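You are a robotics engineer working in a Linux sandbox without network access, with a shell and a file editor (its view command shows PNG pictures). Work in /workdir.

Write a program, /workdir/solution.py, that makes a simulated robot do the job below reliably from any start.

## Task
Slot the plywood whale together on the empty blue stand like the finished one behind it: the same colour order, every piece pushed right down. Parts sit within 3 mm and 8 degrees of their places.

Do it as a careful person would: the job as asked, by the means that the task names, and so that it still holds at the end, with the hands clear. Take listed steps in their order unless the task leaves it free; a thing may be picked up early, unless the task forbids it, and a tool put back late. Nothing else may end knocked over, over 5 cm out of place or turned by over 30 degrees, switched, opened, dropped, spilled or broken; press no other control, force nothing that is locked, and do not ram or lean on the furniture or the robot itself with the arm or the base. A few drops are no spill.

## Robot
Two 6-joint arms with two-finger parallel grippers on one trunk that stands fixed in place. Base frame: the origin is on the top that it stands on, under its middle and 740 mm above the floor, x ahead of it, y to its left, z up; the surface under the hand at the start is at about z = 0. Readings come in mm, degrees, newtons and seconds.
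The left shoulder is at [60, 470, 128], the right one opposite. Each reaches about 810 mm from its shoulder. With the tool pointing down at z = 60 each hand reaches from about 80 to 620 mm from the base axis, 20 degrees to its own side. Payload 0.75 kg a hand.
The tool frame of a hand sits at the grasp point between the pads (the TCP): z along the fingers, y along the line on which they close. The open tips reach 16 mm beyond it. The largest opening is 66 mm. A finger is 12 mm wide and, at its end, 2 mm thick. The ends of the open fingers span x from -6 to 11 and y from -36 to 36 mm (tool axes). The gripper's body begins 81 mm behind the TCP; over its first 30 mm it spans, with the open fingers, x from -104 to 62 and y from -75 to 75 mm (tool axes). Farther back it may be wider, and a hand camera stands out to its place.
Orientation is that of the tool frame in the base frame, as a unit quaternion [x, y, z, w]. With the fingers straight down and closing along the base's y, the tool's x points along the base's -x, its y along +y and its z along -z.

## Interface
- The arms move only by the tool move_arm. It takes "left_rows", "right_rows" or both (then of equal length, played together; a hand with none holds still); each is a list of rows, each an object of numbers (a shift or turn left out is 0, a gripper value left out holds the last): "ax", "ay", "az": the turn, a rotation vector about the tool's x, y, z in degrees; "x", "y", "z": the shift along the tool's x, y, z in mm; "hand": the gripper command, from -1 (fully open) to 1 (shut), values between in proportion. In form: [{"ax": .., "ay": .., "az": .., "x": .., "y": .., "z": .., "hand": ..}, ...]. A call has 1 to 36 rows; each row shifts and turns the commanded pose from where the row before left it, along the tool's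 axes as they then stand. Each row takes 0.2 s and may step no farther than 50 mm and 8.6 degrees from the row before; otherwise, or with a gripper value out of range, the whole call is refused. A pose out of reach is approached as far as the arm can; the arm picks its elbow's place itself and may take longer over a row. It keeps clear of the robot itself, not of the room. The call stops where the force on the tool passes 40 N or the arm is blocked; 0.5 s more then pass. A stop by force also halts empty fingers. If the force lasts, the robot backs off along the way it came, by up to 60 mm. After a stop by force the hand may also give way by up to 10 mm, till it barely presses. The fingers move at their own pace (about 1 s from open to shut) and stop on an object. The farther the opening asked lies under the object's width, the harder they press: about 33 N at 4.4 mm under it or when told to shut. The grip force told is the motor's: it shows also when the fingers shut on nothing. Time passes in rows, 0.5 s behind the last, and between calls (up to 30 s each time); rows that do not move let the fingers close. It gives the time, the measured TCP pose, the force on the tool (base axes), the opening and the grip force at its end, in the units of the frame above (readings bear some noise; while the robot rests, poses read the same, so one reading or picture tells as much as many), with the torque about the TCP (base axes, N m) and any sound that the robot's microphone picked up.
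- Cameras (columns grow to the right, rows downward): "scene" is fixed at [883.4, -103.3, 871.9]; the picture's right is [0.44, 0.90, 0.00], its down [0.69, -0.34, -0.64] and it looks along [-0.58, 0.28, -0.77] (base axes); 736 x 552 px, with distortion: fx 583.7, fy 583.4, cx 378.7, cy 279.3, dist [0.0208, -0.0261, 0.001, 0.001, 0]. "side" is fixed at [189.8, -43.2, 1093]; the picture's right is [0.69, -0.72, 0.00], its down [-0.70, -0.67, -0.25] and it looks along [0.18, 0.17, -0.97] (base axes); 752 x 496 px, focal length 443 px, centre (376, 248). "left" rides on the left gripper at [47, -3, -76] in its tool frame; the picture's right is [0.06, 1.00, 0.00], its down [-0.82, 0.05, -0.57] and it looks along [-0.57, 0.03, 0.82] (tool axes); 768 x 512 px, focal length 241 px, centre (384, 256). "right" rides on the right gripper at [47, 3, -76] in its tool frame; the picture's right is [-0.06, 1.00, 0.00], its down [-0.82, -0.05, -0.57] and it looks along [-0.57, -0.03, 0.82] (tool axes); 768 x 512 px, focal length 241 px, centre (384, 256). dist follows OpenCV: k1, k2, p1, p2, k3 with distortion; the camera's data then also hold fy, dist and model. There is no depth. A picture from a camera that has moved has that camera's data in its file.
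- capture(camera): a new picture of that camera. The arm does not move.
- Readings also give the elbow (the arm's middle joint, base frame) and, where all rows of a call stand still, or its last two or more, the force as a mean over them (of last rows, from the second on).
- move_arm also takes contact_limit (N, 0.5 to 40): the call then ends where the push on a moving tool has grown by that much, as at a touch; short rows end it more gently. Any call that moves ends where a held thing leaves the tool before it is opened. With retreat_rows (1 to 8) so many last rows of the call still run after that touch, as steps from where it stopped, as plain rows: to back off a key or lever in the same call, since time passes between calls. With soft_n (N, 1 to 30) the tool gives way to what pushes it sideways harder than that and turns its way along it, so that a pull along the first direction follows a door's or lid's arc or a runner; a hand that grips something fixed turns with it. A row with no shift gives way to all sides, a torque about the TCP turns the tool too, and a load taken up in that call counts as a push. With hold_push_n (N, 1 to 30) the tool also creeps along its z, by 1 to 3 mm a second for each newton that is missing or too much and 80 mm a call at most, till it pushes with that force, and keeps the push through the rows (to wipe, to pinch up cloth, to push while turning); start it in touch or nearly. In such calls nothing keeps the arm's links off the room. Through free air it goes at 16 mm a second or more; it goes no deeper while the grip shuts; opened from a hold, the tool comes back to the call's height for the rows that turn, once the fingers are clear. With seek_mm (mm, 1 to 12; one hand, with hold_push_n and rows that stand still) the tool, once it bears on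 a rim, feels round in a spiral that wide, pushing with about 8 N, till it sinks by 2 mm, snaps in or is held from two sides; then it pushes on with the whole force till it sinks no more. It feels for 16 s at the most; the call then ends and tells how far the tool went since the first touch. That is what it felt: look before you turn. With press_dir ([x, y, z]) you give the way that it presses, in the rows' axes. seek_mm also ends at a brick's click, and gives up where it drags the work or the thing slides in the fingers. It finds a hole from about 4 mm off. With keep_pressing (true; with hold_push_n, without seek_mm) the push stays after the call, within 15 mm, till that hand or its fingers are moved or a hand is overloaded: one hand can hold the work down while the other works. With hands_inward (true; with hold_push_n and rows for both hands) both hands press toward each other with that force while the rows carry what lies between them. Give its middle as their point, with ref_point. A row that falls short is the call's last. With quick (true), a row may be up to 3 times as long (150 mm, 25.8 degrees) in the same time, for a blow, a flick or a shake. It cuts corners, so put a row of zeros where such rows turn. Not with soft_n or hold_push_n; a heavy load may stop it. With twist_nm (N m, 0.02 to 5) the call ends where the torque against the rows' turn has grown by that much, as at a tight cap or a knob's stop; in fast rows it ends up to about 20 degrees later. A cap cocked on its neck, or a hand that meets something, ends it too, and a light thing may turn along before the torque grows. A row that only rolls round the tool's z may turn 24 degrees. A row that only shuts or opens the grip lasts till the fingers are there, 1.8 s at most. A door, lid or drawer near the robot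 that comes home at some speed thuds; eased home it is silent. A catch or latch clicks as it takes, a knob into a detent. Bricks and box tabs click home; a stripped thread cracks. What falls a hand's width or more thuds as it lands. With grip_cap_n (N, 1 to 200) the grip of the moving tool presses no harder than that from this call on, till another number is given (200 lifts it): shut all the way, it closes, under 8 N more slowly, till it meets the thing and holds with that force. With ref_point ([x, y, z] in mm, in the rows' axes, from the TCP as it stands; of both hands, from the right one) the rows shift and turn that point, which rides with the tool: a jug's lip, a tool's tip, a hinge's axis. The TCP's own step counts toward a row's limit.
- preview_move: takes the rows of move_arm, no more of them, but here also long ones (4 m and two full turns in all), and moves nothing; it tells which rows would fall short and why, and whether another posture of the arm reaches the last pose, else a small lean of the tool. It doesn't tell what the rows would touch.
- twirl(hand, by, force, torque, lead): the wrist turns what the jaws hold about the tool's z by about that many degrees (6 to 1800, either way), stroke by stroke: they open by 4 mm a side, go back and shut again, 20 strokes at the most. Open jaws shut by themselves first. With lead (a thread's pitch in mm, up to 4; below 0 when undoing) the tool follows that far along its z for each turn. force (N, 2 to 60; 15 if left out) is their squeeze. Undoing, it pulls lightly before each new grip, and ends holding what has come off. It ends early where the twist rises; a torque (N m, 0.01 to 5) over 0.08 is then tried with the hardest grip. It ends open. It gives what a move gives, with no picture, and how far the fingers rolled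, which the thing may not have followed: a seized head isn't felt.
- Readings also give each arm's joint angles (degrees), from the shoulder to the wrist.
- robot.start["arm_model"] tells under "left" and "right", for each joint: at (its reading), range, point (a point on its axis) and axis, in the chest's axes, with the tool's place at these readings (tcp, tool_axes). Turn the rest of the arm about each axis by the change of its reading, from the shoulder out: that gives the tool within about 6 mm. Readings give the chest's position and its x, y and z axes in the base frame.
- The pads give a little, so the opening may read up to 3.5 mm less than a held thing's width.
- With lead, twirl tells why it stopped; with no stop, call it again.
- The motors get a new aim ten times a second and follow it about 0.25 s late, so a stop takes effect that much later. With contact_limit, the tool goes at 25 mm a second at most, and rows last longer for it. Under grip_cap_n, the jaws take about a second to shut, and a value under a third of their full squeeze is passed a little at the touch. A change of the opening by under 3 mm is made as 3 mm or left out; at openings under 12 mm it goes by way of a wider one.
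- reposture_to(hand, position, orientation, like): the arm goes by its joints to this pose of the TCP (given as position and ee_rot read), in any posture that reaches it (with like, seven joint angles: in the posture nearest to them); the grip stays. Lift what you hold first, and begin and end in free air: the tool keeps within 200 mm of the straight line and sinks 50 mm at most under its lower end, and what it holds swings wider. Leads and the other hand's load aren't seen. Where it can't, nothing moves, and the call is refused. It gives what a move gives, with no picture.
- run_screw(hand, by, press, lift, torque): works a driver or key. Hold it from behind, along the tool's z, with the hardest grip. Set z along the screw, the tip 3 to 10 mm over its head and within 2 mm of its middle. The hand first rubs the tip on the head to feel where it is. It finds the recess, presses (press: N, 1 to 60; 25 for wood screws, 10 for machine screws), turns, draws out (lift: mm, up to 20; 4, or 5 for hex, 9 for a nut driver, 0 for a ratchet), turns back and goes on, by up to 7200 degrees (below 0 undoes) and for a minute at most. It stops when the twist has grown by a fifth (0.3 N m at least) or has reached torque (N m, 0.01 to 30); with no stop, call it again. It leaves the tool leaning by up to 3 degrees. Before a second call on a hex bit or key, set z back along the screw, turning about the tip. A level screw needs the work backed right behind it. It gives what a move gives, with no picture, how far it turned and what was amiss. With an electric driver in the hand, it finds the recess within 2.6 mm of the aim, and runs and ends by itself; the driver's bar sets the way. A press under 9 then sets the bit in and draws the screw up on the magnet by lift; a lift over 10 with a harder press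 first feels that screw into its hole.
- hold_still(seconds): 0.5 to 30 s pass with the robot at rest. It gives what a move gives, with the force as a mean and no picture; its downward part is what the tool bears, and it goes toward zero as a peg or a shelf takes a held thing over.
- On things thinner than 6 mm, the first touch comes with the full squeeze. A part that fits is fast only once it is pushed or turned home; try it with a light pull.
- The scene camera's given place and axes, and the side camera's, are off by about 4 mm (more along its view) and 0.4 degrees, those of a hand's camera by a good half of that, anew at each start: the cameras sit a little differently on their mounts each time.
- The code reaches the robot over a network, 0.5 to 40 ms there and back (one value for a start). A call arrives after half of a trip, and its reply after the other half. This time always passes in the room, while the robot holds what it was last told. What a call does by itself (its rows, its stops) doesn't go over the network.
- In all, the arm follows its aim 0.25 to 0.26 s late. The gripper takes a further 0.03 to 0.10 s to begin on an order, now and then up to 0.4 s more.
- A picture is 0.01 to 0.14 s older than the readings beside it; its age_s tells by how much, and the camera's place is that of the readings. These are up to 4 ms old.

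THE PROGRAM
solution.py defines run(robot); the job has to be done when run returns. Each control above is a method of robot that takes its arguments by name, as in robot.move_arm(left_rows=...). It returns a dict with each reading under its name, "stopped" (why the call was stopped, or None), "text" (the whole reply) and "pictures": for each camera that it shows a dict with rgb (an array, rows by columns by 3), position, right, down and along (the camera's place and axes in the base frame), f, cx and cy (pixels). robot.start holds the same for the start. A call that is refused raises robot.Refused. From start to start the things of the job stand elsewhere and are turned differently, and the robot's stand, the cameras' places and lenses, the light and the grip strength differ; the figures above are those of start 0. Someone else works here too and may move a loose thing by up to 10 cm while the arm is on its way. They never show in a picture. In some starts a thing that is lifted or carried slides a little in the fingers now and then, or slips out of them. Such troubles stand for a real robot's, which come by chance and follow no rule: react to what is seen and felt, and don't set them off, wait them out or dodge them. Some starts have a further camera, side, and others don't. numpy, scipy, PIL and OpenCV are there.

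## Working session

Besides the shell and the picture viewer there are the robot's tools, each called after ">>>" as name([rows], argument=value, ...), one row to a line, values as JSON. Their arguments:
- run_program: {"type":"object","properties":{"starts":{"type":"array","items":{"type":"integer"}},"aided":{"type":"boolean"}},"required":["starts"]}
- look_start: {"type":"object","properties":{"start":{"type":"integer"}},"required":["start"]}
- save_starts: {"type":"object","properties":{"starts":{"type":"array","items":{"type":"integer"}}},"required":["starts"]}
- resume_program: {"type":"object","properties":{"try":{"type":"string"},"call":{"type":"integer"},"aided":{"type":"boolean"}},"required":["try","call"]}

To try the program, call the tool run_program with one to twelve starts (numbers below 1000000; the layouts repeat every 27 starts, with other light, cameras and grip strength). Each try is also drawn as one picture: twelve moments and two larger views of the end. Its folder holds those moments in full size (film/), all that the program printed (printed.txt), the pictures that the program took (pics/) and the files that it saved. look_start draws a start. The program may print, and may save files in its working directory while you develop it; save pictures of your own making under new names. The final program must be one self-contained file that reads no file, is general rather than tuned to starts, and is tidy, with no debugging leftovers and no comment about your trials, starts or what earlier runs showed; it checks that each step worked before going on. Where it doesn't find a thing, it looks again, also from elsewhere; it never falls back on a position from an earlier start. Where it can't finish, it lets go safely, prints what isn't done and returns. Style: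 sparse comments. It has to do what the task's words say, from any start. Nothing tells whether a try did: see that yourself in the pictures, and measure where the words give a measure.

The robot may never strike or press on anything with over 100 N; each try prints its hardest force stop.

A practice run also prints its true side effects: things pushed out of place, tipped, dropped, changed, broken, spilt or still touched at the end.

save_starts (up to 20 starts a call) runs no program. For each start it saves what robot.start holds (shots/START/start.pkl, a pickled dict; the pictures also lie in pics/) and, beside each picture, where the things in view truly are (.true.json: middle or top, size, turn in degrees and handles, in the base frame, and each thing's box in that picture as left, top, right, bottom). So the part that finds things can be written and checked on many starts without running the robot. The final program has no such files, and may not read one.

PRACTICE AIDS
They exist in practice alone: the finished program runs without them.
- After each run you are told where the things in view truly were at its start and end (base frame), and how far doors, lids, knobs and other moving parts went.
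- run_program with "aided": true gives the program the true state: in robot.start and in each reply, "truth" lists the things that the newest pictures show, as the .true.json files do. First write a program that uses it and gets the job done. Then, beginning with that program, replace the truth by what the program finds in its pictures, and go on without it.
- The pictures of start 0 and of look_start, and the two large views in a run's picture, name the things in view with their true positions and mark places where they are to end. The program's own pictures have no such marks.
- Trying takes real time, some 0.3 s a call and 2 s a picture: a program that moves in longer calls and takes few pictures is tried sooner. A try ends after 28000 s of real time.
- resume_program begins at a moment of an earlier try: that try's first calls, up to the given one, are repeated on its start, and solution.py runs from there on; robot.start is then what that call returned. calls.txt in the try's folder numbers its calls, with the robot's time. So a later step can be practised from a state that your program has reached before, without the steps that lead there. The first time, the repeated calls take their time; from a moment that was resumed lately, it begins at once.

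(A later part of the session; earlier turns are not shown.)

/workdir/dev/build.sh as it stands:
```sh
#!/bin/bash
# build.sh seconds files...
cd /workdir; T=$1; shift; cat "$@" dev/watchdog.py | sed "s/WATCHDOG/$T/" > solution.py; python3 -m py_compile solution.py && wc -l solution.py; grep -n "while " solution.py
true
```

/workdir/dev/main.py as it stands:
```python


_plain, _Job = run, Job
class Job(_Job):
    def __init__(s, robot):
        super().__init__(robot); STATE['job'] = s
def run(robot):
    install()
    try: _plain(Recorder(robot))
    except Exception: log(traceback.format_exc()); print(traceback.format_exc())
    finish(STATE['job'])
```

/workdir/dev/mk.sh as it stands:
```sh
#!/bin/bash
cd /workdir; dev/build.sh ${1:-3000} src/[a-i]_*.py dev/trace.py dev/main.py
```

```bash
cd /workdir && cat src/d_vision.py
```

```text
# ---------------------------------------------------------------- what is where

class Thing:
    """A frame that rides on its parent, with a shape and a colour if it can be seen."""

    def __init__(self, name, parent=None, pose=np.eye(4), shape=None, colour=""):
        self.name, self.parent, self.pose, self.shape, self.colour = name, parent, pose, shape, colour
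        self.tumbled, self.losses = False, 0

    def world(self):
        return self.pose if self.parent is None else self.parent.world() @ self.pose

    def rides_on(self, other):
        return self is other or (self.parent is not None and self.parent.rides_on(other))

    def meshed(self):
        return False

    def nudge(self, move):
        self.pose = self.pose @ from_vec(move)

    def lever(self):
        return np.eye(6)


def carry_over(T):
    """Turns a small move of the frame T into the same move of the frame that T is given in."""
    R, M = T[:3, :3], np.zeros((6, 6))
    M[:3, :3], M[3:, 3:], M[:3, 3:] = R, R, np.radians(np.cross(T[:3, 3], R.T).T)
    return M


class Belief:
    """How far off the things may be: one covariance over six numbers (mm, degrees) for each."""

    def __init__(self):
        self.things, self.cov = [], np.zeros((0, 0))

    def span(self, thing):
        if thing not in self.things:
            self.things.append(thing)
            self.cov = np.pad(self.cov, (0, 6))
        first = 6 * self.things.index(thing)
        return slice(first, first + 6)

    def loosen(self, thing, give, about=np.eye(4)):
        k, root = self.span(thing), carry_over(about) * give
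        self.cov[k, k] += root @ root.T

    def put(self, thing, parent, pose, give, about=np.eye(4)):
        k = self.span(thing)
        self.cov[k], self.cov[:, k], thing.parent, thing.pose = 0, 0, parent, pose
        self.loosen(thing, give, about)

    def slopes(self, thing, reference):
        """How each of the numbers moves the thing, in its own axes, against the reference."""
        back, A = inv(thing.world()), np.zeros((6, len(self.cov)))
        for node in self.things:
            sign = thing.rides_on(node) - (reference is not None and reference.rides_on(node))
            if sign:
                A[:, self.span(node)] = sign * carry_over(back @ node.world()) @ node.lever()
        return A

    def spread(self, thing, reference=None):
        A = self.slopes(thing, reference)
        return np.sqrt(np.diag(A @ self.cov @ A.T).clip(0))

    def remember(self):
        return [(t, dict(vars(t))) for t in self.things], self.cov.copy()

    def recall(self, memory):
        for thing, state in memory[0]:
            vars(thing).update(state)
        self.things, self.cov = [thing for thing, _ in memory[0]], memory[1].copy()


# ---------------------------------------------------------------- seeing

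# hue, its spread, least and most saturation, after balancing on the table's colour
COLOURS = {"red": (0, 9, 0.5, 1), "orange": (22, 8, 0.7, 1), "yellow": (46, 9, 0.66, 1), "green": (112, 26, 0.35, 1),
           "teal": (174, 23, 0.22, 1), "blue": (221, 14, 0.36, 1), "purple": (280, 25, 0.28, 1),
           "wood": (26, 8, 0.35, 0.7), "table": (48, 9, 0.33, 0.6), "white": (0, 999, 0, 0.3)}
TABLE_RGB = np.array([1.0, 0.88, 0.535])


def step(x, width):
    return np.clip(0.5 + x / width, 0, 1)


def likeness(rgb, colour):
    """How well balanced pixels (0 to 1) fit a colour's name, from 0 to 1."""
    if colour == "rib":
        return np.max([likeness(rgb, each) for each in RIB_SIZES], axis=0)
    hsv = cv2.cvtColor(np.ascontiguousarray(rgb, np.float32).reshape(-1, 1, 3), cv2.COLOR_RGB2HSV).reshape(rgb.shape)
    hue, sat, value = np.moveaxis(hsv, -1, 0)
    mid, spread, low, high = COLOURS[colour]
    off = abs((hue - mid + 180) % 360 - 180)
    return (step(spread * 1.2 - off, spread * 0.8) * step(sat - low + (low == 0), 0.12) * step(high - sat + (high == 1), 0.1)
            * step(value - (0.28 if colour == "white" else 0.06), 0.06))


def in_shade(rgb, colour):
    """In the shade, lit only by the yellow table, white turns dull and the cool colours turn grey."""
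    value = rgb.max(-1)
    if colour == "white":
        return 0.6 * step(value - 0.16, 0.04) * step(rgb.min(-1) / (value + 1e-3) - 0.66, 0.08)
    return 0.6 * step(0.22 - value, 0.06) * step(rgb[..., 2] / (value + 1e-3) - 0.65, 0.15) * (COLOURS.get(colour, [0])[0] > 150)


def table_balance(rgb):
    """Channel gains that give the table its usual colour."""
    rgb, gains = rgb[::4, ::4].astype(np.float32) / 255, np.ones(3)
    hue, sat, value = np.moveaxis(cv2.cvtColor(rgb, cv2.COLOR_RGB2HSV), -1, 0)
    table = (hue > 33) & (hue < 65) & (sat > 0.28) & (sat < 0.68) & (value > 0.2) & (value < 0.95)
    if table.mean() > 0.03:
        gains = TABLE_RGB / np.median(rgb[table] / rgb[table].sum(1, keepdims=True), axis=0)
    return np.clip(gains / gains.mean(), 0.8, 1.25)


def camera_pose(picture):
    R = np.array([picture["right"], picture["down"], picture["along"]], float).T
    return frame(picture["position"], Rotation.from_matrix(R).as_matrix())


def sample(image, px):
    flat = np.clip(px, -1e4, 1e4).reshape(-1, 2).astype(np.float32)
    count = len(flat)
    flat = np.vstack([flat, np.zeros((1024 - count % 1024, 2), np.float32)]).reshape(-1, 1024, 2)
    out = cv2.remap(image, flat, None, cv2.INTER_LINEAR, borderMode=cv2.BORDER_REPLICATE)
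    return out.reshape((-1,) + image.shape[2:])[:count].reshape(px.shape[:-1] + image.shape[2:])


class Eye:
    """What a camera can see past the robot, which is given as balls."""

    def __init__(self, picture, camera, balls):
        self.camera, self.dist = camera, picture.get("dist")
        self.size = np.array(picture["rgb"].shape[1::-1])
        self.f = np.array([picture["f"], picture.get("fy", picture["f"])])
        self.centre = np.array([picture["cx"], picture["cy"]]) - 0.5
        self.cover = np.full(self.size[::-1], 5000, np.float32)
        centres, radii = apply(inv(camera.world()), balls[:, :3]), balls[:, 3:] + 1.5
        away = np.linalg.norm(centres, axis=1, keepdims=True)
        u = unit(np.cross(centres, [0.01, 1, 0]))
        v, angle = np.cross(unit(centres), u), np.radians(np.arange(0, 360, 30))[:, None, None]
        rings = self.pixels(centres + radii * 1.04 * (u * np.cos(angle) + v * np.sin(angle))).clip(-3000, 3000).astype(np.int32)
        for k in np.argsort(-away[:, 0]):
            if centres[k, 2] > radii[k, 0]:
                cv2.fillConvexPoly(self.cover, rings[:, k].copy(), float(away[k, 0] - radii[k, 0] / 2))

    def pixels(self, local):
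        xy = local[..., :2] / np.maximum(local[..., 2:], 1.0)
        if self.dist is not None:
            k1, k2, p1, p2, k3 = self.dist
            r2 = np.minimum((xy ** 2).sum(-1, keepdims=True), 1.5)
            xy = (xy * (1 + r2 * (k1 + r2 * (k2 + r2 * k3))) + 2 * xy * (xy @ [p2, p1])[..., None] + r2 * [p2, p1])
        return xy * self.f + self.centre

    def open_at(self, px, away):
        return ((px > 2) & (px < self.size - 3)).all(-1) & (sample(self.cover, px) > away)

    def project(self, points):
        """The points' pixels, and whether they are in the picture and in front of the robot."""
        local = apply(inv(self.camera.world()), points)
        px = self.pixels(local)
        return px, (local[..., 2] > 15) & self.open_at(px, np.linalg.norm(local, axis=-1))

    def first_hits(self, points, things):
        """For the rays through the points: how far along them each thing is met."""
        eye = self.camera.world()[:3, 3]
        rays, hits = unit(points - eye), np.full((len(things), len(points)), np.inf)
        for k, thing in enumerate(things):
            T = thing.world()
            if (np.linalg.norm(np.cross(rays, apply(T, thing.shape.middle) - eye), axis=1) < thing.shape.radius).any():
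                hits[k] = thing.shape.hit(apply(inv(T), eye), apply(inv(T), points))
        return hits

    def outline(self, thing, scene):
        """The thing's visible silhouette: its own points, their pixels, the normals, the colours behind."""
        camera = self.camera.world()
        T = inv(camera) @ thing.world()
        own, normals = thing.shape.contour(inv(T)[:3, 3])
        local, normals = apply(T, own), normals @ T[:3, :3].T
        px, across, away = self.pixels(local), unit(normals[:, :2]), np.linalg.norm(local, axis=1)
        keep = np.flatnonzero((local[:, 2] > 15) & self.open_at(px + 3 * across, away) & self.open_at(px - 2 * across, away))
        keep = keep[np.unique(np.c_[px[keep] // 2.5, across[keep] > 0.01], axis=0, return_index=True)[1]]
        own, local, normals, px, across, away = (a[keep] for a in (own, local, normals, px, across, away))
        width = 1.5 * local[:, 2:] / self.f[0]
        spots = np.vstack([local + normals * np.maximum(0.7, width), local - normals * width])
        beyond, within = np.hsplit(self.first_hits(apply(camera, spots), scene), 2)
        others = np.array([t is not thing for t in scene])
        clear = (np.minimum(beyond.min(0), within[others].min(0, initial=np.inf)) > 1 - 2 / away) & np.isinf(beyond[~others][0])
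        behind = np.where(np.isfinite(beyond.min(0)), np.array([t.colour for t in scene])[beyond.argmin(0)], "")
        return own[clear], px[clear], across[clear], behind[clear]

    def slopes(self, thing, own, across):
        """The pixels of the thing's points, and how far they go along their normals as it moves."""
        T = inv(self.camera.world()) @ thing.world()
        local = apply(T, own)
        slope = across * self.f / local[:, 2:]
        slope = np.c_[slope, -(slope * local[:, :2]).sum(1) / local[:, 2]] @ T[:3, :3]
        return self.pixels(local), np.c_[slope, np.radians(np.cross(own, slope))]


class View(Eye):
    """One picture."""

    def __init__(self, picture, camera, balls, balance):
        super().__init__(picture, camera, balls)
        self.rgb = cv2.GaussianBlur(picture["rgb"].astype(np.float32) * (balance / 255).astype(np.float32), (0, 0), 0.5)
        self.maps = {}

    def like(self, colour, blur=0.0):
        if (colour, blur) not in self.maps:
            self.maps[colour, blur] = (cv2.GaussianBlur(self.like(colour), (0, 0), blur) if blur
                                       else likeness(self.rgb, colour).astype(np.float32))
        return self.maps[colour, blur]

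    def unexplained(self, colour, known):
        """The likeness to a colour, but for where known things of that colour are."""
        free, back = np.ones(self.size[::-1], np.uint8), inv(self.camera.world())
        for thing in known:
            if thing.colour == colour or {thing.colour, colour} & {"rib"}:
                faces = [apply(back @ thing.world(), thing.shape.in_space(thing.shape.poly, w)) for w in np.linspace(-1, 1, 3) * thing.shape.half]
                for face in faces:
                    if face[:, 2].min() > 15:
                        px = self.pixels(face).round().astype(np.int32)
                        cv2.polylines(cv2.fillPoly(free, [px], 0), [px], True, 0, 3)
        return self.like(colour) * free

    def showing(self, thing, scene, colour):
        """How much like the colour each visible spot of the thing is."""
        points = apply(thing.world(), thing.shape.within)
        px, clear = self.project(points)
        clear &= self.first_hits(points, [t for t in scene if t is not thing]).min(0, initial=np.inf) > 1
        return sample(self.like(colour), px[clear])

    def find_edges(self, px, across, colour, behind, reach):
        """How far along each normal the thing's colour ends, and how plain that edge is."""
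        offsets = np.arange(-reach - 4, reach + 4.01, 0.5)
        spots = px[:, None] + across[:, None] * offsets[:, None]
        side = across[:, None, ::-1] * [1, -1]
        profile = sum(sample(self.rgb, spots + k * side) for k in (-0.8, 0, 0.8)) / 3
        mine = ndimage.uniform_filter1d(np.maximum(likeness(profile, colour), in_shade(profile, colour)), 3, axis=1)
        tone = np.log(profile + 0.06)
        change = tone[:, 4:] - tone[:, :-4]
        change = np.linalg.norm(change - 0.6 * change.mean(-1, keepdims=True), axis=-1)
        k = np.arange(8, len(offsets) - 8)
        strength = change[:, k - 2]
        peak = (strength >= change[:, k - 3]) & (strength > change[:, k - 1]) & (strength > 0.05)
        alike = (behind == colour)[:, None] | (colour == "white")
        score = (peak * np.minimum(strength / 0.2, 1) * (1 + 0.3 * np.minimum(strength, 1)) * mine[:, k - 4]
                 * (1 - np.where(alike, 0.5, 0.9) * mine[:, k + 4]))
        best = k[(score * np.exp(-0.5 * (offsets[k] / reach) ** 2)).argmax(1)]
        rows = np.arange(len(px))
        window = profile[rows[:, None], best[:, None] + np.arange(-4, 5)]
        contrast = window[:, 0] - window[:, -1]
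        share = ((window - window[:, -1:]) * contrast[:, None]).sum(-1) / ((contrast ** 2).sum(-1)[:, None] + 1e-6)
        fine = 0.5 * (np.clip(share, -0.2, 1.2).sum(1) - 4.5)
        return offsets[best] + np.clip(fine, -1, 1), np.minimum(score[rows, best - 8], 1)

    def swing(self, seen, scene, degrees):
        """The turn of the camera, up to so many degrees, that best lays the things on their colours."""
        marks = []
        for thing in seen:
            _, px, across, behind = self.outline(thing, scene)
            k = np.flatnonzero(behind != thing.colour)[::2]
            spots = np.vstack([px[k] - 2 * across[k], px[k] + 3 * across[k]])
            marks.append((thing.colour, 100 * np.c_[(spots - self.centre) / self.f, np.ones(len(spots))]))
        best = np.zeros(3)
        for spans, counts, blur in (((1, 1, 0.5), (13, 13, 3), degrees * 0.4), ((0.25, 0.25, 0.3), (7, 7, 5), 1.0)):
            axes = [np.linspace(-degrees, degrees, n) * span for span, n in zip(spans, counts)]
            turns = best + np.stack(np.meshgrid(*axes), -1).reshape(-1, 3)
            R, score = Rotation.from_rotvec(turns, degrees=True).as_matrix(), -((turns / degrees) ** 2).sum(1)
            for colour, rays in marks:
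                inside, outside = np.hsplit(sample(self.like(colour, blur), self.pixels(rays @ R)), 2)
                score += (inside - outside).sum(1)
            best = turns[score.argmax()]
        return np.r_[0, 0, 0, best]


class Fit:
    """Corrects the belief, cameras and arms included, till the silhouettes lie on the pictures' edges."""

    def __init__(self, belief, views, seen, scene, coarse=()):
        self.belief, self.prior, self.moved = belief, belief.cov, np.zeros(len(belief.cov))
        for view in coarse:
            A = belief.slopes(view.camera, seen[0])
            cov = A @ self.prior @ A.T
            swing = view.swing(seen, scene, float(np.clip(3 * np.sqrt(cov.diagonal()[3:].max()) + 2, 3, 11)))
            self.move_to(self.moved + self.prior @ A.T @ np.linalg.solve(cov + 0.01 * np.eye(6), swing))
        widest = np.inf
        for cap in (13, 8, 5, 3, 2):
            if cap < widest or cap == 2:
                widest = self.match(views, seen, scene, cap)
                for share in (2, 3, 4):
                    self.improve(share)
        self.surprise = self.moved @ np.linalg.solve(self.prior + 1e-6 * np.eye(len(self.prior)), self.moved)

    def move_to(self, moved):
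        for thing, move in zip(self.belief.things, (moved - self.moved).reshape(-1, 6)):
            if move.any():
                thing.nudge(move)
        self.moved = moved

    def match(self, views, seen, scene, cap):
        self.marks = []
        for view, thing in itertools.product(views, seen):
            own, px, across, behind = view.outline(thing, scene)
            if len(own) > 5:
                J = view.slopes(thing, own, across)[1] @ self.belief.slopes(thing, view.camera)
                reach = min(cap, max(2, round(3 * np.sqrt(((J @ self.prior) * J).sum(1).mean()))))
                offset, plain = view.find_edges(px, across, thing.colour, behind, reach)
                self.marks.append((view, thing, own, px + across * offset[:, None], across, plain, reach))
        return max((mark[-1] for mark in self.marks), default=0)

    def improve(self, share):
        count = len(self.moved)
        normal, pull = np.zeros((count, count)), np.zeros(count)
        for view, thing, own, found, across, plain, reach in self.marks:
            px, J = view.slopes(thing, own, across)
            miss, scale = ((found - px) * across).sum(1), max(reach / share, 0.6)
            weight = plain * (plain > 0.15) / (1 + (miss / scale) ** 2) ** 2 / max(1, scale) / (0.4 + len(own) / 80)
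            if thing.colour == "wood":
                weight /= 10
            A = self.belief.slopes(thing, view.camera)
            normal += A.T @ (J.T @ (J * weight[:, None])) @ A
            pull += A.T @ (J.T @ (miss * weight))
        cov = np.linalg.solve(np.eye(count) + self.prior @ normal, self.prior)
        self.belief.cov = (cov + cov.T) / 2
        self.move_to(self.belief.cov @ (pull + normal @ self.moved))

    def support(self, *things, view=None):
        """The share of the things' silhouette points that lie on an edge, and how many points there are."""
        good = total = 0
        for v, thing, own, found, across, plain, _ in self.marks:
            if thing in things and view in (None, v):
                miss = ((found - v.slopes(thing, own, across)[0]) * across).sum(1)
                good, total = good + ((abs(miss) < 1.2) & (plain > 0.15)).sum(), total + len(own)
        return good / max(total, 1), total


class Hunt:
    """Tells how well things would cover their colours, where the known things don't explain these."""

    def __init__(self, views, known):
        self.views, self.known, self.maps = views, known, {}

    def evidence(self, colour, points, inside, doubt=0):
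        total, count = 0, 0
        for view in self.views:
            if (view, colour) not in self.maps:
                own = view.unexplained(colour, self.known)
                self.maps[view, colour] = (-own, own - view.like("table"))
            px, clear = view.project(points)
            total, count = total + sample(self.maps[view, colour][inside], px) * clear, count + clear
        return (total / np.maximum(count + doubt, 1)).astype(np.float32)

    def patches(self, thing, near):
        """Spots in space, the likeliest first, at which the views agree on a lone patch of the thing's colour."""
        pitch, heights = 8, np.array([4, 14, 26, 42, 62, 88, 118, 148])
        grid = np.stack(np.meshgrid(np.arange(-300, 640, pitch), np.arange(-640, 640, pitch), heights, indexing="ij"), -1)
        own = cv2.GaussianBlur(-self.evidence(thing.colour, grid, 0, 1), (0, 0), 1)
        r = int(thing.shape.radius / pitch) + 2
        ring = cv2.circle(np.zeros((2 * r + 1, 2 * r + 1), np.uint8), (r, r), r, 1)
        score = (own - 0.6 * cv2.dilate(own, ring) - heights / 1500) / (1 + ((grid[..., :2] - near) ** 2).sum(-1) / 500 ** 2)
        peaks = (score == ndimage.maximum_filter(score, (2 * r + 1, 2 * r + 1, 5))) & (score > 0.15)
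        return grid[peaks][np.argsort(-score[peaks])]

    def tumble(self, thing, spot):
        """Poses about the spot, the likeliest first, for a plate that may lie or lean in any way."""
        options, reach = [], 0.45 * thing.shape.radius
        leans = [(tilt, azimuth) for tilt, count in ((0, 1), (20, 6), (42, 10), (66, 14), (90, 16))
                 for azimuth in np.linspace(0, 360, count, endpoint=False)]
        for (tilt, azimuth), lift in itertools.product(leans, (-10, 0, 10)):
            plane = shift(*spot) @ turn("z", azimuth) @ turn("y", tilt) @ shift(z=lift)
            for side in (90, -90)[:1 + (thing.shape is BODY)]:
                ghost = Thing("ghost", None, plane @ turn("x", side) @ shift(*-thing.shape.middle), thing.shape, thing.colour)
                score, move = self.sweep([ghost], plane, (reach, reach), 180, thing.shape.radius / 12)
                lowest = apply(move @ ghost.pose, thing.shape.in_space(thing.shape.poly))[:, 2].min()
                options.append((score + min(lowest + 3, 0) / 50, move @ ghost.pose))
        return [pose for _, pose in sorted(options, key=lambda option: -option[0])]

    def sweep(self, group, plane, reach, degrees, pitch):
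        """The best score, and the move that gives it, as the group slides and turns in the plane's x and y."""
        size = sum(thing.shape.radius for thing in group)
        marks = [(thing.colour, inside, thing.shape.radius / size / len(points), apply(inv(plane) @ thing.world(), points))
                 for thing in group for inside, points in enumerate((thing.shape.around, thing.shape.within)) if inside or thing.colour != "rib"]
        points = np.vstack([mark[3] for mark in marks])
        kinds = [(colour, inside, weight, round(z / pitch / 2) * pitch * 2) for colour, inside, weight, spots in marks for z in spots[:, 2]]
        radius = np.linalg.norm(points[:, :2], axis=1).max()
        pad, (nx, ny) = int(radius / pitch) + 1, (np.array(reach) // pitch).astype(int)
        grid = np.moveaxis(np.mgrid[-nx - pad:nx + pad + 1, -ny - pad:ny + pad + 1, :1], 0, -1)[:, :, 0] * pitch
        layers = {(colour, inside, z): self.evidence(colour, apply(plane, grid + [0, 0, z]), inside)
                  for colour, inside, z in {(colour, inside, z) for colour, inside, _, z in kinds}}
        best = (-np.inf, None)
        for angle in np.linspace(-degrees, degrees, 2 * int(np.radians(degrees) * radius / pitch / 2) + 3):
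            cells = np.round(apply(turn("z", angle), points)[:, :2] / pitch).astype(int) + pad
            score = np.zeros((2 * nx + 1, 2 * ny + 1), np.float32)
            for (i, j), (colour, inside, weight, z) in zip(cells, kinds):
                score += np.float32(weight) * layers[colour, inside, z][i:i + 2 * nx + 1, j:j + 2 * ny + 1]
            i, j = np.unravel_index(score.argmax(), score.shape)
            if score[i, j] > best[0]:
                best = (score[i, j], plane @ on_table((i - nx) * pitch, (j - ny) * pitch, angle) @ inv(plane))
        return best
```

```bash
cd /workdir && cat src/e_arm.py src/f_plan.py
```

```text
# ---------------------------------------------------------------- arms

JOINT_LOW = np.array([-170, -95, 24, -168, 16, -168.0])
JOINT_HIGH = np.array([170, 66, 165, 168, 120, 168.0])
UPPER_ARM, FOREARM, HAND = np.array([60, 0, 300.0]), 300.0, 199.7
PAD = np.array([5.0, 0, 7.0])
WIDE, EMPTY = 66.0, 2.0
# along the tool's z: a finger's back and front, and how far its outside stands from the gap
FINGER = np.array([(-70, -21, 21, 28), (-55, -29, 30, 28), (-40, -25, 28, 26), (-20, -15, 18, 18), (0, -6, 14, 9), (16, 0, 11, 2)], float)
PALM = np.array([(x, y, -96, 20) for x in (-16, 6) for y in np.linspace(-60, 60, 7)]
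                + [(x, y, z, 19) for x in (-103, -82, -60) for y in (-10, 10) for z in (-105, -126)]
                + [(52, y, -84, 14) for y in (-12, 12)] + [(36, 0, -100, 20)] + [(0, 0, z, 42) for z in (-135, -170, -205)], float)


def spin(axis, degrees):
    """Rotation matrices about y (1) or z (2) for an array of angles."""
    c, s = np.cos(np.radians(degrees)), np.sin(np.radians(degrees))
    R = np.zeros(np.shape(degrees) + (3, 3))
    i, j = (axis + 1) % 3, (axis + 2) % 3
    R[..., axis, axis], R[..., i, i], R[..., j, j], R[..., i, j], R[..., j, i] = 1, c, c, -s, s
    return R


@functools.lru_cache
def hand_balls(gap):
    """Balls (centre and radius, tool frame) that fill the hand."""
    balls = []
    for z in (14, 9, 4, -2, -8, -15, -22, -30, -39, -49, -60, -72):
        back, front, out = (np.interp(z, FINGER[:, 0], FINGER[:, k]) for k in (1, 2, 3))
        inner = (16 - z) * 0.12
        r = max((out - inner) / 2, 1.5)
        count = int(np.ceil((front - back - 2 * r) / max(r, 4))) + 1
        balls += [(x, s * (gap / 2 + out - r), z, r) for x in np.linspace(back + r, front - r, count) for s in (-1, 1)]
    return np.vstack([balls, PALM])


class Chain(Thing):
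    """An arm's tool frame on its base. Joints: waist, shoulder, elbow, forearm roll, wrist pitch, wrist roll."""

    def __init__(self, shoulder):
        super().__init__("arm", Thing("shoulder", pose=shift(*shoulder)))
        self.sign, self.q, self.offsets = -np.sign(shoulder[1]), np.zeros(6), np.zeros(6)
        self.known = (None, None)

    def world(self):
        key = self.q.tobytes() + self.offsets.tobytes() + self.parent.pose.tobytes()
        if key != self.known[0]:
            self.known = (key, self.tool(self.q))
        return self.known[1]

    def nudge(self, move):
        self.offsets = self.offsets + move

    def lever(self):
        return self.jacobian(self.q)

    def links(self, q):
        """The axis of each joint, a point on it, and the tool's frame."""
        q, base = q + self.offsets, self.parent.pose
        waist = base[:3, :3] @ spin(2, self.sign * q[..., 0])
        upper = waist @ spin(1, q[..., 1])
        fore = upper @ spin(1, q[..., 2])
        wrist = fore @ spin(2, self.sign * q[..., 3]) @ spin(1, q[..., 4])
        elbow = base[:3, 3] + upper @ UPPER_ARM
        centre = elbow + fore[..., 2] * FOREARM
        T = np.zeros(q.shape[:-1] + (4, 4))
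        T[..., :3, :3], T[..., :3, 3], T[..., 3, 3] = wrist @ spin(2, self.sign * q[..., 5]), centre + wrist[..., 2] * HAND, 1
        axes = [self.sign * waist[..., 2], upper[..., 1], upper[..., 1], self.sign * fore[..., 2], wrist[..., 1], self.sign * wrist[..., 2]]
        shoulder = np.broadcast_to(base[:3, 3], elbow.shape)
        return np.stack(axes, -2), np.stack([shoulder, shoulder, elbow, centre, centre, centre], -2), T

    def tool(self, q):
        return self.links(q)[2]

    def joints(self, T):
        """The joints for tool frames, with nan beyond reach."""
        T = inv(self.parent.pose) @ T
        w = T[..., :3, 3] - T[..., :3, 2] * HAND
        d, upper = np.linalg.norm(w, axis=-1), np.linalg.norm(UPPER_ARM)
        crook = np.arctan2(UPPER_ARM[0], UPPER_ARM[2])
        with np.errstate(invalid="ignore"):
            elbow = np.degrees(np.arccos((d * d - upper ** 2 - FOREARM ** 2) / (2 * upper * FOREARM)) + crook)
            lift = np.degrees(np.arccos(w[..., 2] / d) - np.arccos((d * d + upper ** 2 - FOREARM ** 2) / (2 * d * upper)) - crook)
        waist = np.degrees(np.arctan2(w[..., 1], w[..., 0]))
        R = np.swapaxes(spin(2, waist) @ spin(1, lift + elbow), -1, -2) @ T[..., :3, :3]
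        roll, pitch, twist = np.degrees([np.arctan2(R[..., 1, 2], R[..., 0, 2]), np.arccos(R[..., 2, 2].clip(-1, 1)),
                                         np.arctan2(R[..., 2, 1], -R[..., 2, 0])])
        return np.stack([self.sign * waist, lift, elbow, self.sign * roll, pitch, self.sign * twist], -1) - self.offsets

    def weight(self, q):
        """The torque (N m) that the arm's weight puts on each joint."""
        axes, points, T = self.links(q)
        shoulder, elbow, wrist = (points[..., k:k + 1, :] for k in (1, 2, 3))
        loads = [(7.8, 0.3 * shoulder + 0.7 * elbow, 2), (7.2, 0.45 * elbow + 0.55 * wrist, 4),
                 (8.8, (T @ [-15, 0, -115, 1])[..., None, :3], 6)]
        return sum((np.cross(at - points, [0, 0, -newtons / 1000]) * axes).sum(-1) * (np.arange(6) < borne_by)
                   for newtons, at, borne_by in loads)

    def jacobian(self, q):
        """The tool's shift (mm) and turn (degrees) in its own axes for a degree of each joint."""
        axes, points, T = self.links(q)
        return np.hstack([np.radians(np.cross(axes, T[:3, 3] - points)) @ T[:3, :3], axes @ T[:3, :3]]).T

    def balls(self, q, hand):
        """Centres and radii of balls that fill the arm and the given hand."""
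        _, points, T = self.links(q)
        shoulder, elbow, wrist = points[..., 1:2, :], points[..., 2:3, :], points[..., 3:4, :]
        t = np.linspace(0, 0.86, 7)[:, None]
        centres = [shoulder + (elbow - shoulder) * (t[4:] + 0.1), elbow + (wrist - elbow) * t,
                   hand[:, :3] @ np.swapaxes(T[..., :3, :3], -1, -2) + T[..., None, :3, 3]]
        return np.concatenate(centres, -2), np.r_[[70] * 3, 55, 48, [42] * 5, hand[:, 3]]


def joint_room(q):
    """Degrees to the nearest joint limit; negative beyond it."""
    return np.nan_to_num(np.minimum(q - JOINT_LOW, JOINT_HIGH - q), nan=-99).min(-1)


def fixtures(chains):
    """Balls that fill the mast and the arms' bases."""
    balls = [(0, 0, 15, 55), (0, 0, 60, 44)] + [(-0.31 * (z - 70), 0, z, 27) for z in range(100, 900, 30)]
    for chain in chains:
        x, y, _ = chain.parent.pose[:3, 3]
        balls += [(x, y, 45, 74), (x, y, 115, 62), (x - 135, y, 20, 68)]
        balls += [(x + 88 * np.cos(a), y + 88 * np.sin(a), 5, 22) for a in np.radians(range(0, 360, 20))]
    return np.array(balls, float)


class Room:
    """What an arm has to keep away from."""

    def __init__(self, things, balls, floor, walls):
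        self.solids = [(t.shape, inv(t.world() @ t.shape.place)) for t in things]
        self.balls, self.floor, self.walls = balls, floor, walls

    def clearance(self, centres, radii, far=60.0):
        """The least gap in each posture, up to far."""
        shape = centres.shape[:-1]
        points, radii = centres.reshape(-1, 3), np.broadcast_to(radii, shape).ravel()
        gap = np.minimum(np.min([points[:, 2] - self.floor, points[:, 0] - self.walls[0], self.walls[1] - points[:, 0]], axis=0) - radii, far)
        low = np.flatnonzero(points[:, 2] - radii < 420)
        for solid, back in self.solids:
            p = apply(back, points[low])
            near = np.maximum(np.maximum(solid.low - p[:, :2], p[:, :2] - solid.high).max(1), abs(p[:, 2]) - solid.half) - radii[low] < gap[low]
            k = low[near]
            gap[k] = np.minimum(gap[k], solid.distance(apply(solid.place, p[near])) - radii[k])
        for part in np.array_split(np.arange(len(points)), len(points) // 4000 + 1):
            p = points[part]
            reach = self.balls[:, 3:] + radii.max() + far
            balls = self.balls[((self.balls[:, :3] > p.min(0) - reach) & (self.balls[:, :3] < p.max(0) + reach)).all(1)]
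            if len(balls):
                gap[part] = np.minimum(gap[part], (cdist(p, balls[:, :3]) - balls[:, 3]).min(1) - radii[part])
        return gap.reshape(shape).min(-1)


def densify(chain, way, mm, degrees):
    """Points along straight joint moves, no farther apart than this at the tool."""
    out = [way[0]]
    for a, b in zip(way, way[1:]):
        T = chain.tool(np.linspace(a, b, 9))
        length = np.linalg.norm(np.diff(T[:, :3, 3], axis=0), axis=1).max() * 8
        angle = Rotation.from_matrix(np.swapaxes(T[:-1, :3, :3], 1, 2) @ T[1:, :3, :3]).magnitude().max() * 8
        count = int(max(length / mm, np.degrees(angle) / degrees, abs(b - a).max() / degrees / 1.3)) + 1
        out += list(np.linspace(a, b, count + 1)[1:])
    return np.array(out)


def find_way(chain, hand, rooms, start, goal, margin, rng):
    """Joint waypoints that keep the margin in each room; it may taper to what the two ends have."""
    def gaps(q):
        return np.array([room.clearance(*chain.balls(q, hand), far=margin + 1) for room in rooms])

    ends = np.array([start, goal])
    end_gaps, end_points = gaps(ends), chain.tool(ends)[:, :3, 3]
    weights = np.array([1, 1, 1, 0.5, 0.5, 0.35])

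    def free(a, b):
        q = densify(chain, [a, b], 12, 4)
        away = cdist(chain.tool(q)[:, :3, 3], end_points) + 2 * cdist(q * weights, ends * weights)
        need = np.minimum(margin, (end_gaps[:, None] - 2 + 0.12 * away).min(2))
        return all((gaps(q[k::4]) >= need[:, k::4]).all() for k in (2, 0, 1, 3) if k < len(q))

    if free(start, goal):
        return [start, goal]
    trees = [[[start]], [[goal]]]
    for count in range(700):
        own, other = trees[count % 2], trees[1 - count % 2]
        branch = own[rng.integers(len(own))]
        T = chain.tool(branch[-1])
        if count < 120 or rng.random() < 0.5:
            q = chain.joints(shift(*rng.normal((0, 0, 70), 45)) @ T @ shift(z=-rng.uniform(0, 70)))
        else:
            q = branch[-1] + rng.normal(0, 20, 6) / weights
        if rng.random() < 0.4:
            q = q + (ends[1 - count % 2] - q) * rng.uniform(0, 0.6, 6)
        if joint_room(q) < 0 or gaps(q).min() < margin or not free(branch[-1], q):
            continue
        own.append(branch + [q])
        for twig in sorted(other, key=lambda w: np.linalg.norm((w[-1] - q) * weights) + 15 * len(w))[:3]:
            if free(q, twig[-1]):
                way = own[-1] + twig[::-1]
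                way = way[::-1] if count % 2 else way
                for k in range(len(way) - 2, 0, -1):
                    if free(way[k - 1], way[k + 1]):
                        del way[k]
                return way
    return None


class Stuck(Exception):
    """A step that didn't work."""


class NotNow(Stuck):
    """A step for which there is no way as things stand."""


def reading(state, name):
    return frame(state[name + "_position"], Rotation.from_quat(state[name + "_ee_rot"]).as_matrix())


class Arm:
    """Moves one arm. Its aim is set off from the wanted joints by their sag and friction."""
    SAG = np.array([0, 0.13, 0.12, 0.5, 0.35, 0])
    FRICTION, FRICTION_BY_LOAD = np.array([0.12, 0.22, 0.25, 0.18, 0.17, 0.2]), np.array([0, 0.075, 0.05, 0, 0, 0])
    PLAY = np.array([0.3, 0.3, 0.3, 0.1, 0.1, 0.1])

    def __init__(self, name, robot, belief):
        self.name, self.robot, self.belief, start = name, robot, belief, robot.start
        shoulder = np.round(np.add(start["chest position"], start["arm_model"][name]["point"][1]))
        self.told, self.chain = Chain(shoulder), Chain(shoulder)
        self.hand = Thing(name + " hand", self.chain)
        self.camera = Thing(name, self.hand, inv(reading(start, name)) @ camera_pose(start["pictures"][name]))
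        belief.loosen(self.chain.parent, (4, 4, 2, 0.5, 0.5, 0.5))
        belief.loosen(self.chain, (0.8, 0.8, 1, 2.2, 2, 2))
        belief.loosen(self.camera, (1.8, 1.8, 2.2, 0.2, 0.2, 0.2))
        self.other, self.load, self.friction = None, None, self.FRICTION.copy()
        self.doubt = np.tile(np.diag([0.0, 0.01]), (6, 1, 1))
        self.read(start)
        self.guess_aim()

    def read(self, state):
        coarse, fine = np.delete(state[self.name + "_joint angles"], 2), self.told.joints(reading(state, self.name))
        self.q = self.chain.q = fine if abs(fine - coarse).max() < 2 else coarse
        self.gap = state[self.name + "_finger_gap"]

    def guess_aim(self):
        self.aim = self.q - self.SAG * self.told.weight(self.q)
        self.doubt[:, 0, 0] += 0.2

    def pose(self):
        return self.hand.world()

    def bulk(self):
        """Balls that fill the hand and its load, in the tool's frame."""
        if self.load is None:
            return hand_balls(self.gap)
        return np.vstack([hand_balls(self.gap), self.load.shape.balls(self.load.pose)])

    def balls(self, q=None, hand=None):
        return np.column_stack(self.chain.balls(self.q if q is None else q, self.bulk() if hand is None else hand))

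    def send(self, rows):
        for first in range(0, len(rows), 36):
            try:
                state = self.robot.move_arm(**{self.name + "_rows": rows[first:first + 36]})
            except self.robot.Refused as refusal:
                self.guess_aim()
                raise Stuck(str(refusal)) from refusal
            self.read(state)
            self.other.read(state)
            self.belief.put(self.hand, self.chain, np.eye(4), self.PLAY)
            self.belief.loosen(self.other.hand, self.PLAY / 4)
            if state["stopped"] or "out of reach" in state["text"]:
                self.guess_aim()
                raise Stuck(f"the {self.name} arm was stopped: {state['stopped'] or 'a row fell short'}")
        for arm in (self, self.other):
            if arm.load is not None and arm.gap < EMPTY:
                raise Stuck(f"the {arm.load.name} slipped out of the {arm.name} hand")

    def follow(self, path, free=True):
        """Goes through the joint positions, one to a row, then eases off so that the joints don't creep."""
        start = self.q
        way = np.clip(np.diff(np.vstack([start, path]), axis=0) * len(path) / 0.08, -1, 1)
        load = self.told.weight(path)
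        rests = path - self.SAG * load
        aims = rests + way * (self.friction + self.FRICTION_BY_LOAD * abs(load))
        T = self.told.tool(densify(self.told, np.vstack([self.aim, aims, aims[-1], aims[-1], rests[-1]]), 45, 8))
        self.aim = rests[-1]
        self.send([dict(zip(("x", "y", "z", "ax", "ay", "az"), to_vec(inv(a) @ b).tolist())) for a, b in zip(T, T[1:])])
        self.doubt += np.diag([1, 0.04]) * (0.002 + (0.003 * np.linalg.norm(path[-1] - start)) ** 2)
        if abs(path[-1] - self.q).max() > 6:
            self.guess_aim()
            raise Stuck(f"the {self.name} arm didn't get there")
        if free:
            self.learn(path[-1] - self.q, way[-1])

    def learn(self, miss, way):
        """Shares what each joint missed by between a wrong aim and its friction."""
        slopes = np.c_[np.ones(6), way] * (abs(way) > 0.9)[:, None]
        shared = (self.doubt @ slopes[..., None])[..., 0]
        gain = shared / ((slopes * shared).sum(1, keepdims=True) + 0.15 ** 2)
        self.doubt -= gain[:, :, None] * shared[:, None]
        miss = miss.clip(-1, 1)
        self.aim = self.aim - gain[:, 0] * miss
        self.friction = np.clip(self.friction + gain[:, 1] * miss, self.FRICTION - 0.2, self.FRICTION + 0.35)

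    def travel(self, way):
        path = densify(self.chain, way, 3, 0.6)
        done, picks = 0, []
        for _ in path:
            done += min(int(min(done + 3, len(path) - done) ** 0.65), 10)
            if done >= len(path) - 1:
                break
            picks.append(done)
        self.follow(path[picks + [-1]])

    def line(self, goal, pace=6.0, free=True):
        start = self.pose()
        move = to_vec(inv(start) @ goal)
        count = int(max(np.linalg.norm(move[:3]), 3 * np.linalg.norm(move[3:])) / pace) + 1
        shares = np.r_[np.arange(1, count), count - 0.35, count] / count
        path = self.chain.joints(np.array([start @ from_vec(move * share) for share in shares]))
        if joint_room(path).min() < -3:
            raise Stuck(f"the {self.name} arm can't reach")
        self.follow(path, free)

    def settle(self, goal, spots, within, tries=4):
        """Corrects till these spots of the tool's frame are near where the goal has them; height counts less."""
        for count in range(tries):
            miss = np.linalg.norm((apply(self.pose(), spots) - apply(goal, spots)) * [1, 1, 0.4], axis=-1).max()
            if miss < within:
                return
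            if count > 1 and miss > 6:
                raise Stuck(f"something is in the {self.name} hand's way")
            self.line(goal)

    def rise_if_stretched(self):
        """A straight elbow may balk at bending, and the hand then sinks."""
        if self.q[2] < 16:
            self.travel([self.q, self.q - [0, 12, 0, 0, 12, 0]])

    def relax(self):
        self.follow(self.q[None], free=False)

    def grip(self, gap):
        self.send([{"hand": float(np.clip(1 - gap / 33, -1, 1))}])

    def open_to(self, gap):
        if abs(self.gap - gap) > 3:
            self.grip(gap)


# ---------------------------------------------------------------- grasps and postures

Grasp = namedtuple("Grasp", "price frame width")
BACK_OFF = shift(z=-36)


def opening(width):
    return min(width + 16, WIDE)


def pinch(spot, tilt):
    """The tool's frame on a plate's faces: pads at the spot, leaning by tilt, the camera on the side of x."""
    return shift(spot[0], 0, spot[1]) @ turn("y", 180 + tilt) @ turn("z", 180) @ shift(*-PAD)


def piece_grasps(shape):
    """Pinches near the top of a piece."""
    spots, grasps = shape.inner_points(1.0, 3), []
    for tilt, off_middle in itertools.product(range(-30, 91, 10), (1, 0)):
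        s, c = np.sin(np.radians(tilt)), np.cos(np.radians(tilt))
        pad = spots[:, None] + np.array([(8, -4.5), (8, 4.5), (0, -6), (0, 6), (-11, 0)]) @ [[-s, -c], [c, -s]]
        depth, side = shape.outside(pad), pad[:, :4, 0] * np.sign(tilt + 1)
        cost = ((depth[:, :4] + 1).clip(0).sum(1) + 0.3 * abs(depth[:, 4] - 2) + 0.1 * abs(spots[:, 0]) - 0.12 * spots[:, 1]
                + 3 * off_middle * (8 - side.min(1)).clip(0))
        spot = spots[cost.argmin()]
        price = ((tilt - 35) / 30) ** 2 + abs(spot[0]) / 15
        grasps += [Grasp(price, turn("z", flip) @ pinch(spot, tilt), PLY) for flip in (0, 180)]
    return grasps


def body_grasps():
    """Pinches on the teeth between the body's slots."""
    grasps = []
    for (x, *_, near), (beyond, _, far, _) in zip(SLOTS[:6], SLOTS[1:7]):
        spot = (x + beyond) / 2, (near + far) / 2 - 12
        for tilt, flip in itertools.product(range(-60, 61, 10), (0, 180)):
            price = ((tilt - 10) / 25) ** 2 + ((spot[0] - 5) / 35) ** 2
            grasps.append(Grasp(price, shift(spot[0]) @ turn("z", flip) @ pinch((0, spot[1]), tilt), PLY))
    return grasps


def rim_grasps(shape):
    """Pinches from all sides, for a plate that isn't upright."""
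    grasps, every = [], int(shape.radius / 4.5)
    for point, normal in zip(shape.rim[::every], shape.rim_normal[::every]):
        if shape.outside(point - 11 * normal) < -7 and shape.outside(point + 20 * normal) > 15:
            x, z = point - 11 * normal
            lean = np.degrees(np.arctan2(*normal))
            grasps += [Grasp(8, shift(x, 0, z) @ turn("y", lean + tilt) @ turn("z", flip) @ pinch((0, 0), 0), PLY)
                       for tilt in (-35, 0, 35) for flip in (0, 180)]
    return grasps


def edge_grasps(x, z, width):
    """Grasps by the fingertips across a plate that lies on one face."""
    return [Grasp(8 + abs(tilt) / 8, shift(x, 0, z) @ turn("x", side + tilt) @ turn("z", roll) @ shift(-5.5, 0, -13.8 - abs(tilt) / 11), width)
            for side in (90, -90) for roll in (90, -90) for tilt in (0, -15, 15, -32, 32, -48, 48)]


def strain(arm, poses, gap, room, least):
    """A cost for going through the poses with fingers this wide; inf where it can't."""
    q = arm.chain.joints(np.array(poses))
    slack = joint_room(q).min()
    if slack < least:
        return np.inf
    clear = room.clearance(*arm.chain.balls(q, hand_balls(gap)), far=8).min()
    return np.inf if clear < least else (max(0, 16 - slack) / 8) ** 2 + ((8 - clear) / 4) ** 2


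def pick_strain(arm, pose, grasp, room):
    T = pose @ grasp.frame
    return grasp.price / 2 + strain(arm, [T, T @ BACK_OFF, shift(z=60) @ T], opening(grasp.width), room, 2.5 if grasp.width == PLY else -1)


def crowding(held, wanted):
    """A cost for how near the two hands of a handover come; inf if they might touch."""
    a, b = hand_balls(opening(held.width)), hand_balls(opening(wanted.width))
    gap = (cdist(apply(held.frame, a[:, :3]), apply(wanted.frame, b[:, :3])) - a[:, 3:] - b[:, 3]).min()
    return np.inf if gap < 4 else (max(0, 13 - gap) / 2) ** 2


def cheapest(options, count):
    """Of options that begin with their cost."""
    return sorted((option for option in options if np.isfinite(option[0])), key=lambda option: option[0])[:count]


def meeting_place(giver, held, taker, wanted, room, rng):
    """A pose of the part in the air at which both arms can hold it; None if there is none."""
    count = 3000
    T = np.tile(np.eye(4), (count, 1, 1))
    lean = rng.normal(0, (0, 25, 18), (count, 3)) + rng.uniform(-180, 180, (count, 1)) * [1, 0, 0]
    lean[:, 1:] *= 1 if held.width == PLY else 3
    T[:, :3, :3] = Rotation.from_euler("ZYX", lean, degrees=True).as_matrix()
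    T[:, :3, 3] = rng.uniform((130, -90, 250), (400, 90, 380), (count, 3)) - T[:, :3, :3] @ held.frame[:3, 3]
    q = [arm.chain.joints(T @ grasp.frame @ move) for arm, grasp in ((giver, held), (taker, wanted)) for move in (np.eye(4), BACK_OFF)]
    slack = np.min([joint_room(each) for each in q], axis=0)
    cost = -np.minimum(slack, 25) + 0.15 * np.linalg.norm(lean[:, 1:], axis=1) + 0.03 * (abs(q[0][:, 3:]) + abs(q[2][:, 3:])).sum(1)
    for k in [k for k in np.argsort(cost) if slack[k] > 4][:25]:
        one, other = giver.balls(q[0][k], PALM), taker.balls(q[2][k], PALM)
        links = len(one) - len(PALM)
        gaps = cdist(one[:, :3], other[:, :3]) - one[:, 3:] - other[:, 3]
        if min(gaps[:links].min(), gaps[:, :links].min()) > 25 and min(room.clearance(b[:, :3], b[:, 3]) for b in (one, other)) > 45:
            return T[k]
    return None


def viewpoints(arm, points, rng, count, distances, heights):
    """Joints and camera frames from which the arm's camera has one of the points in front of its fingers."""
    around = np.c_[rng.uniform(-180, 180, count), 90 + rng.uniform(*heights, count), 180 + rng.normal(0, 25, count)]
    T = np.tile(np.eye(4), (count, 1, 1))
    T[:, :3, :3] = Rotation.from_euler("ZYZ", around, degrees=True).as_matrix()
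    T[:, :3, 3] = rng.choice(np.atleast_2d(points), count) - T[:, :3, 2] * rng.uniform(*distances, (count, 1))
    T[:, :3, :3] = T[:, :3, :3] @ spin(1, rng.uniform(4, 34, count))
    T = T @ shift(*-arm.camera.pose[:3, 3])
    q = arm.chain.joints(T)
    good = joint_room(q) > 3
    return q[good], T[good] @ arm.camera.pose
```

```bash
cd /workdir && rm -rf dev/src_v11 && cp -r src dev/src_v11 && dev/mk.sh 5000 && for n in 14 22; do (timeout 280 python3 dev/mock.py $n --blind | tail -3) & done; wait; python3 -c "print([n%27 for n in (40506,40811,41112,41411,41710,42009,42308,42588,42889,43174,43487,43788)])"
```

```text
2077 solution.py
4:and cameras are off their readings. One hand carries a part while the other's camera watches it go in.
1607:    """Builds the whale: one hand holds a part while the other's camera watches it go in."""
The whale is finished.
real 34 cpu 34 calls 241
calls 241 rows 2836 pics 137 time 34.06512641906738
The whale is finished.
real 36 cpu 37 calls 254
calls 254 rows 2850 pics 141 time 36.086410999298096
[6, 14, 18, 20, 22, 24, 26, 9, 13, 1, 17, 21]
```

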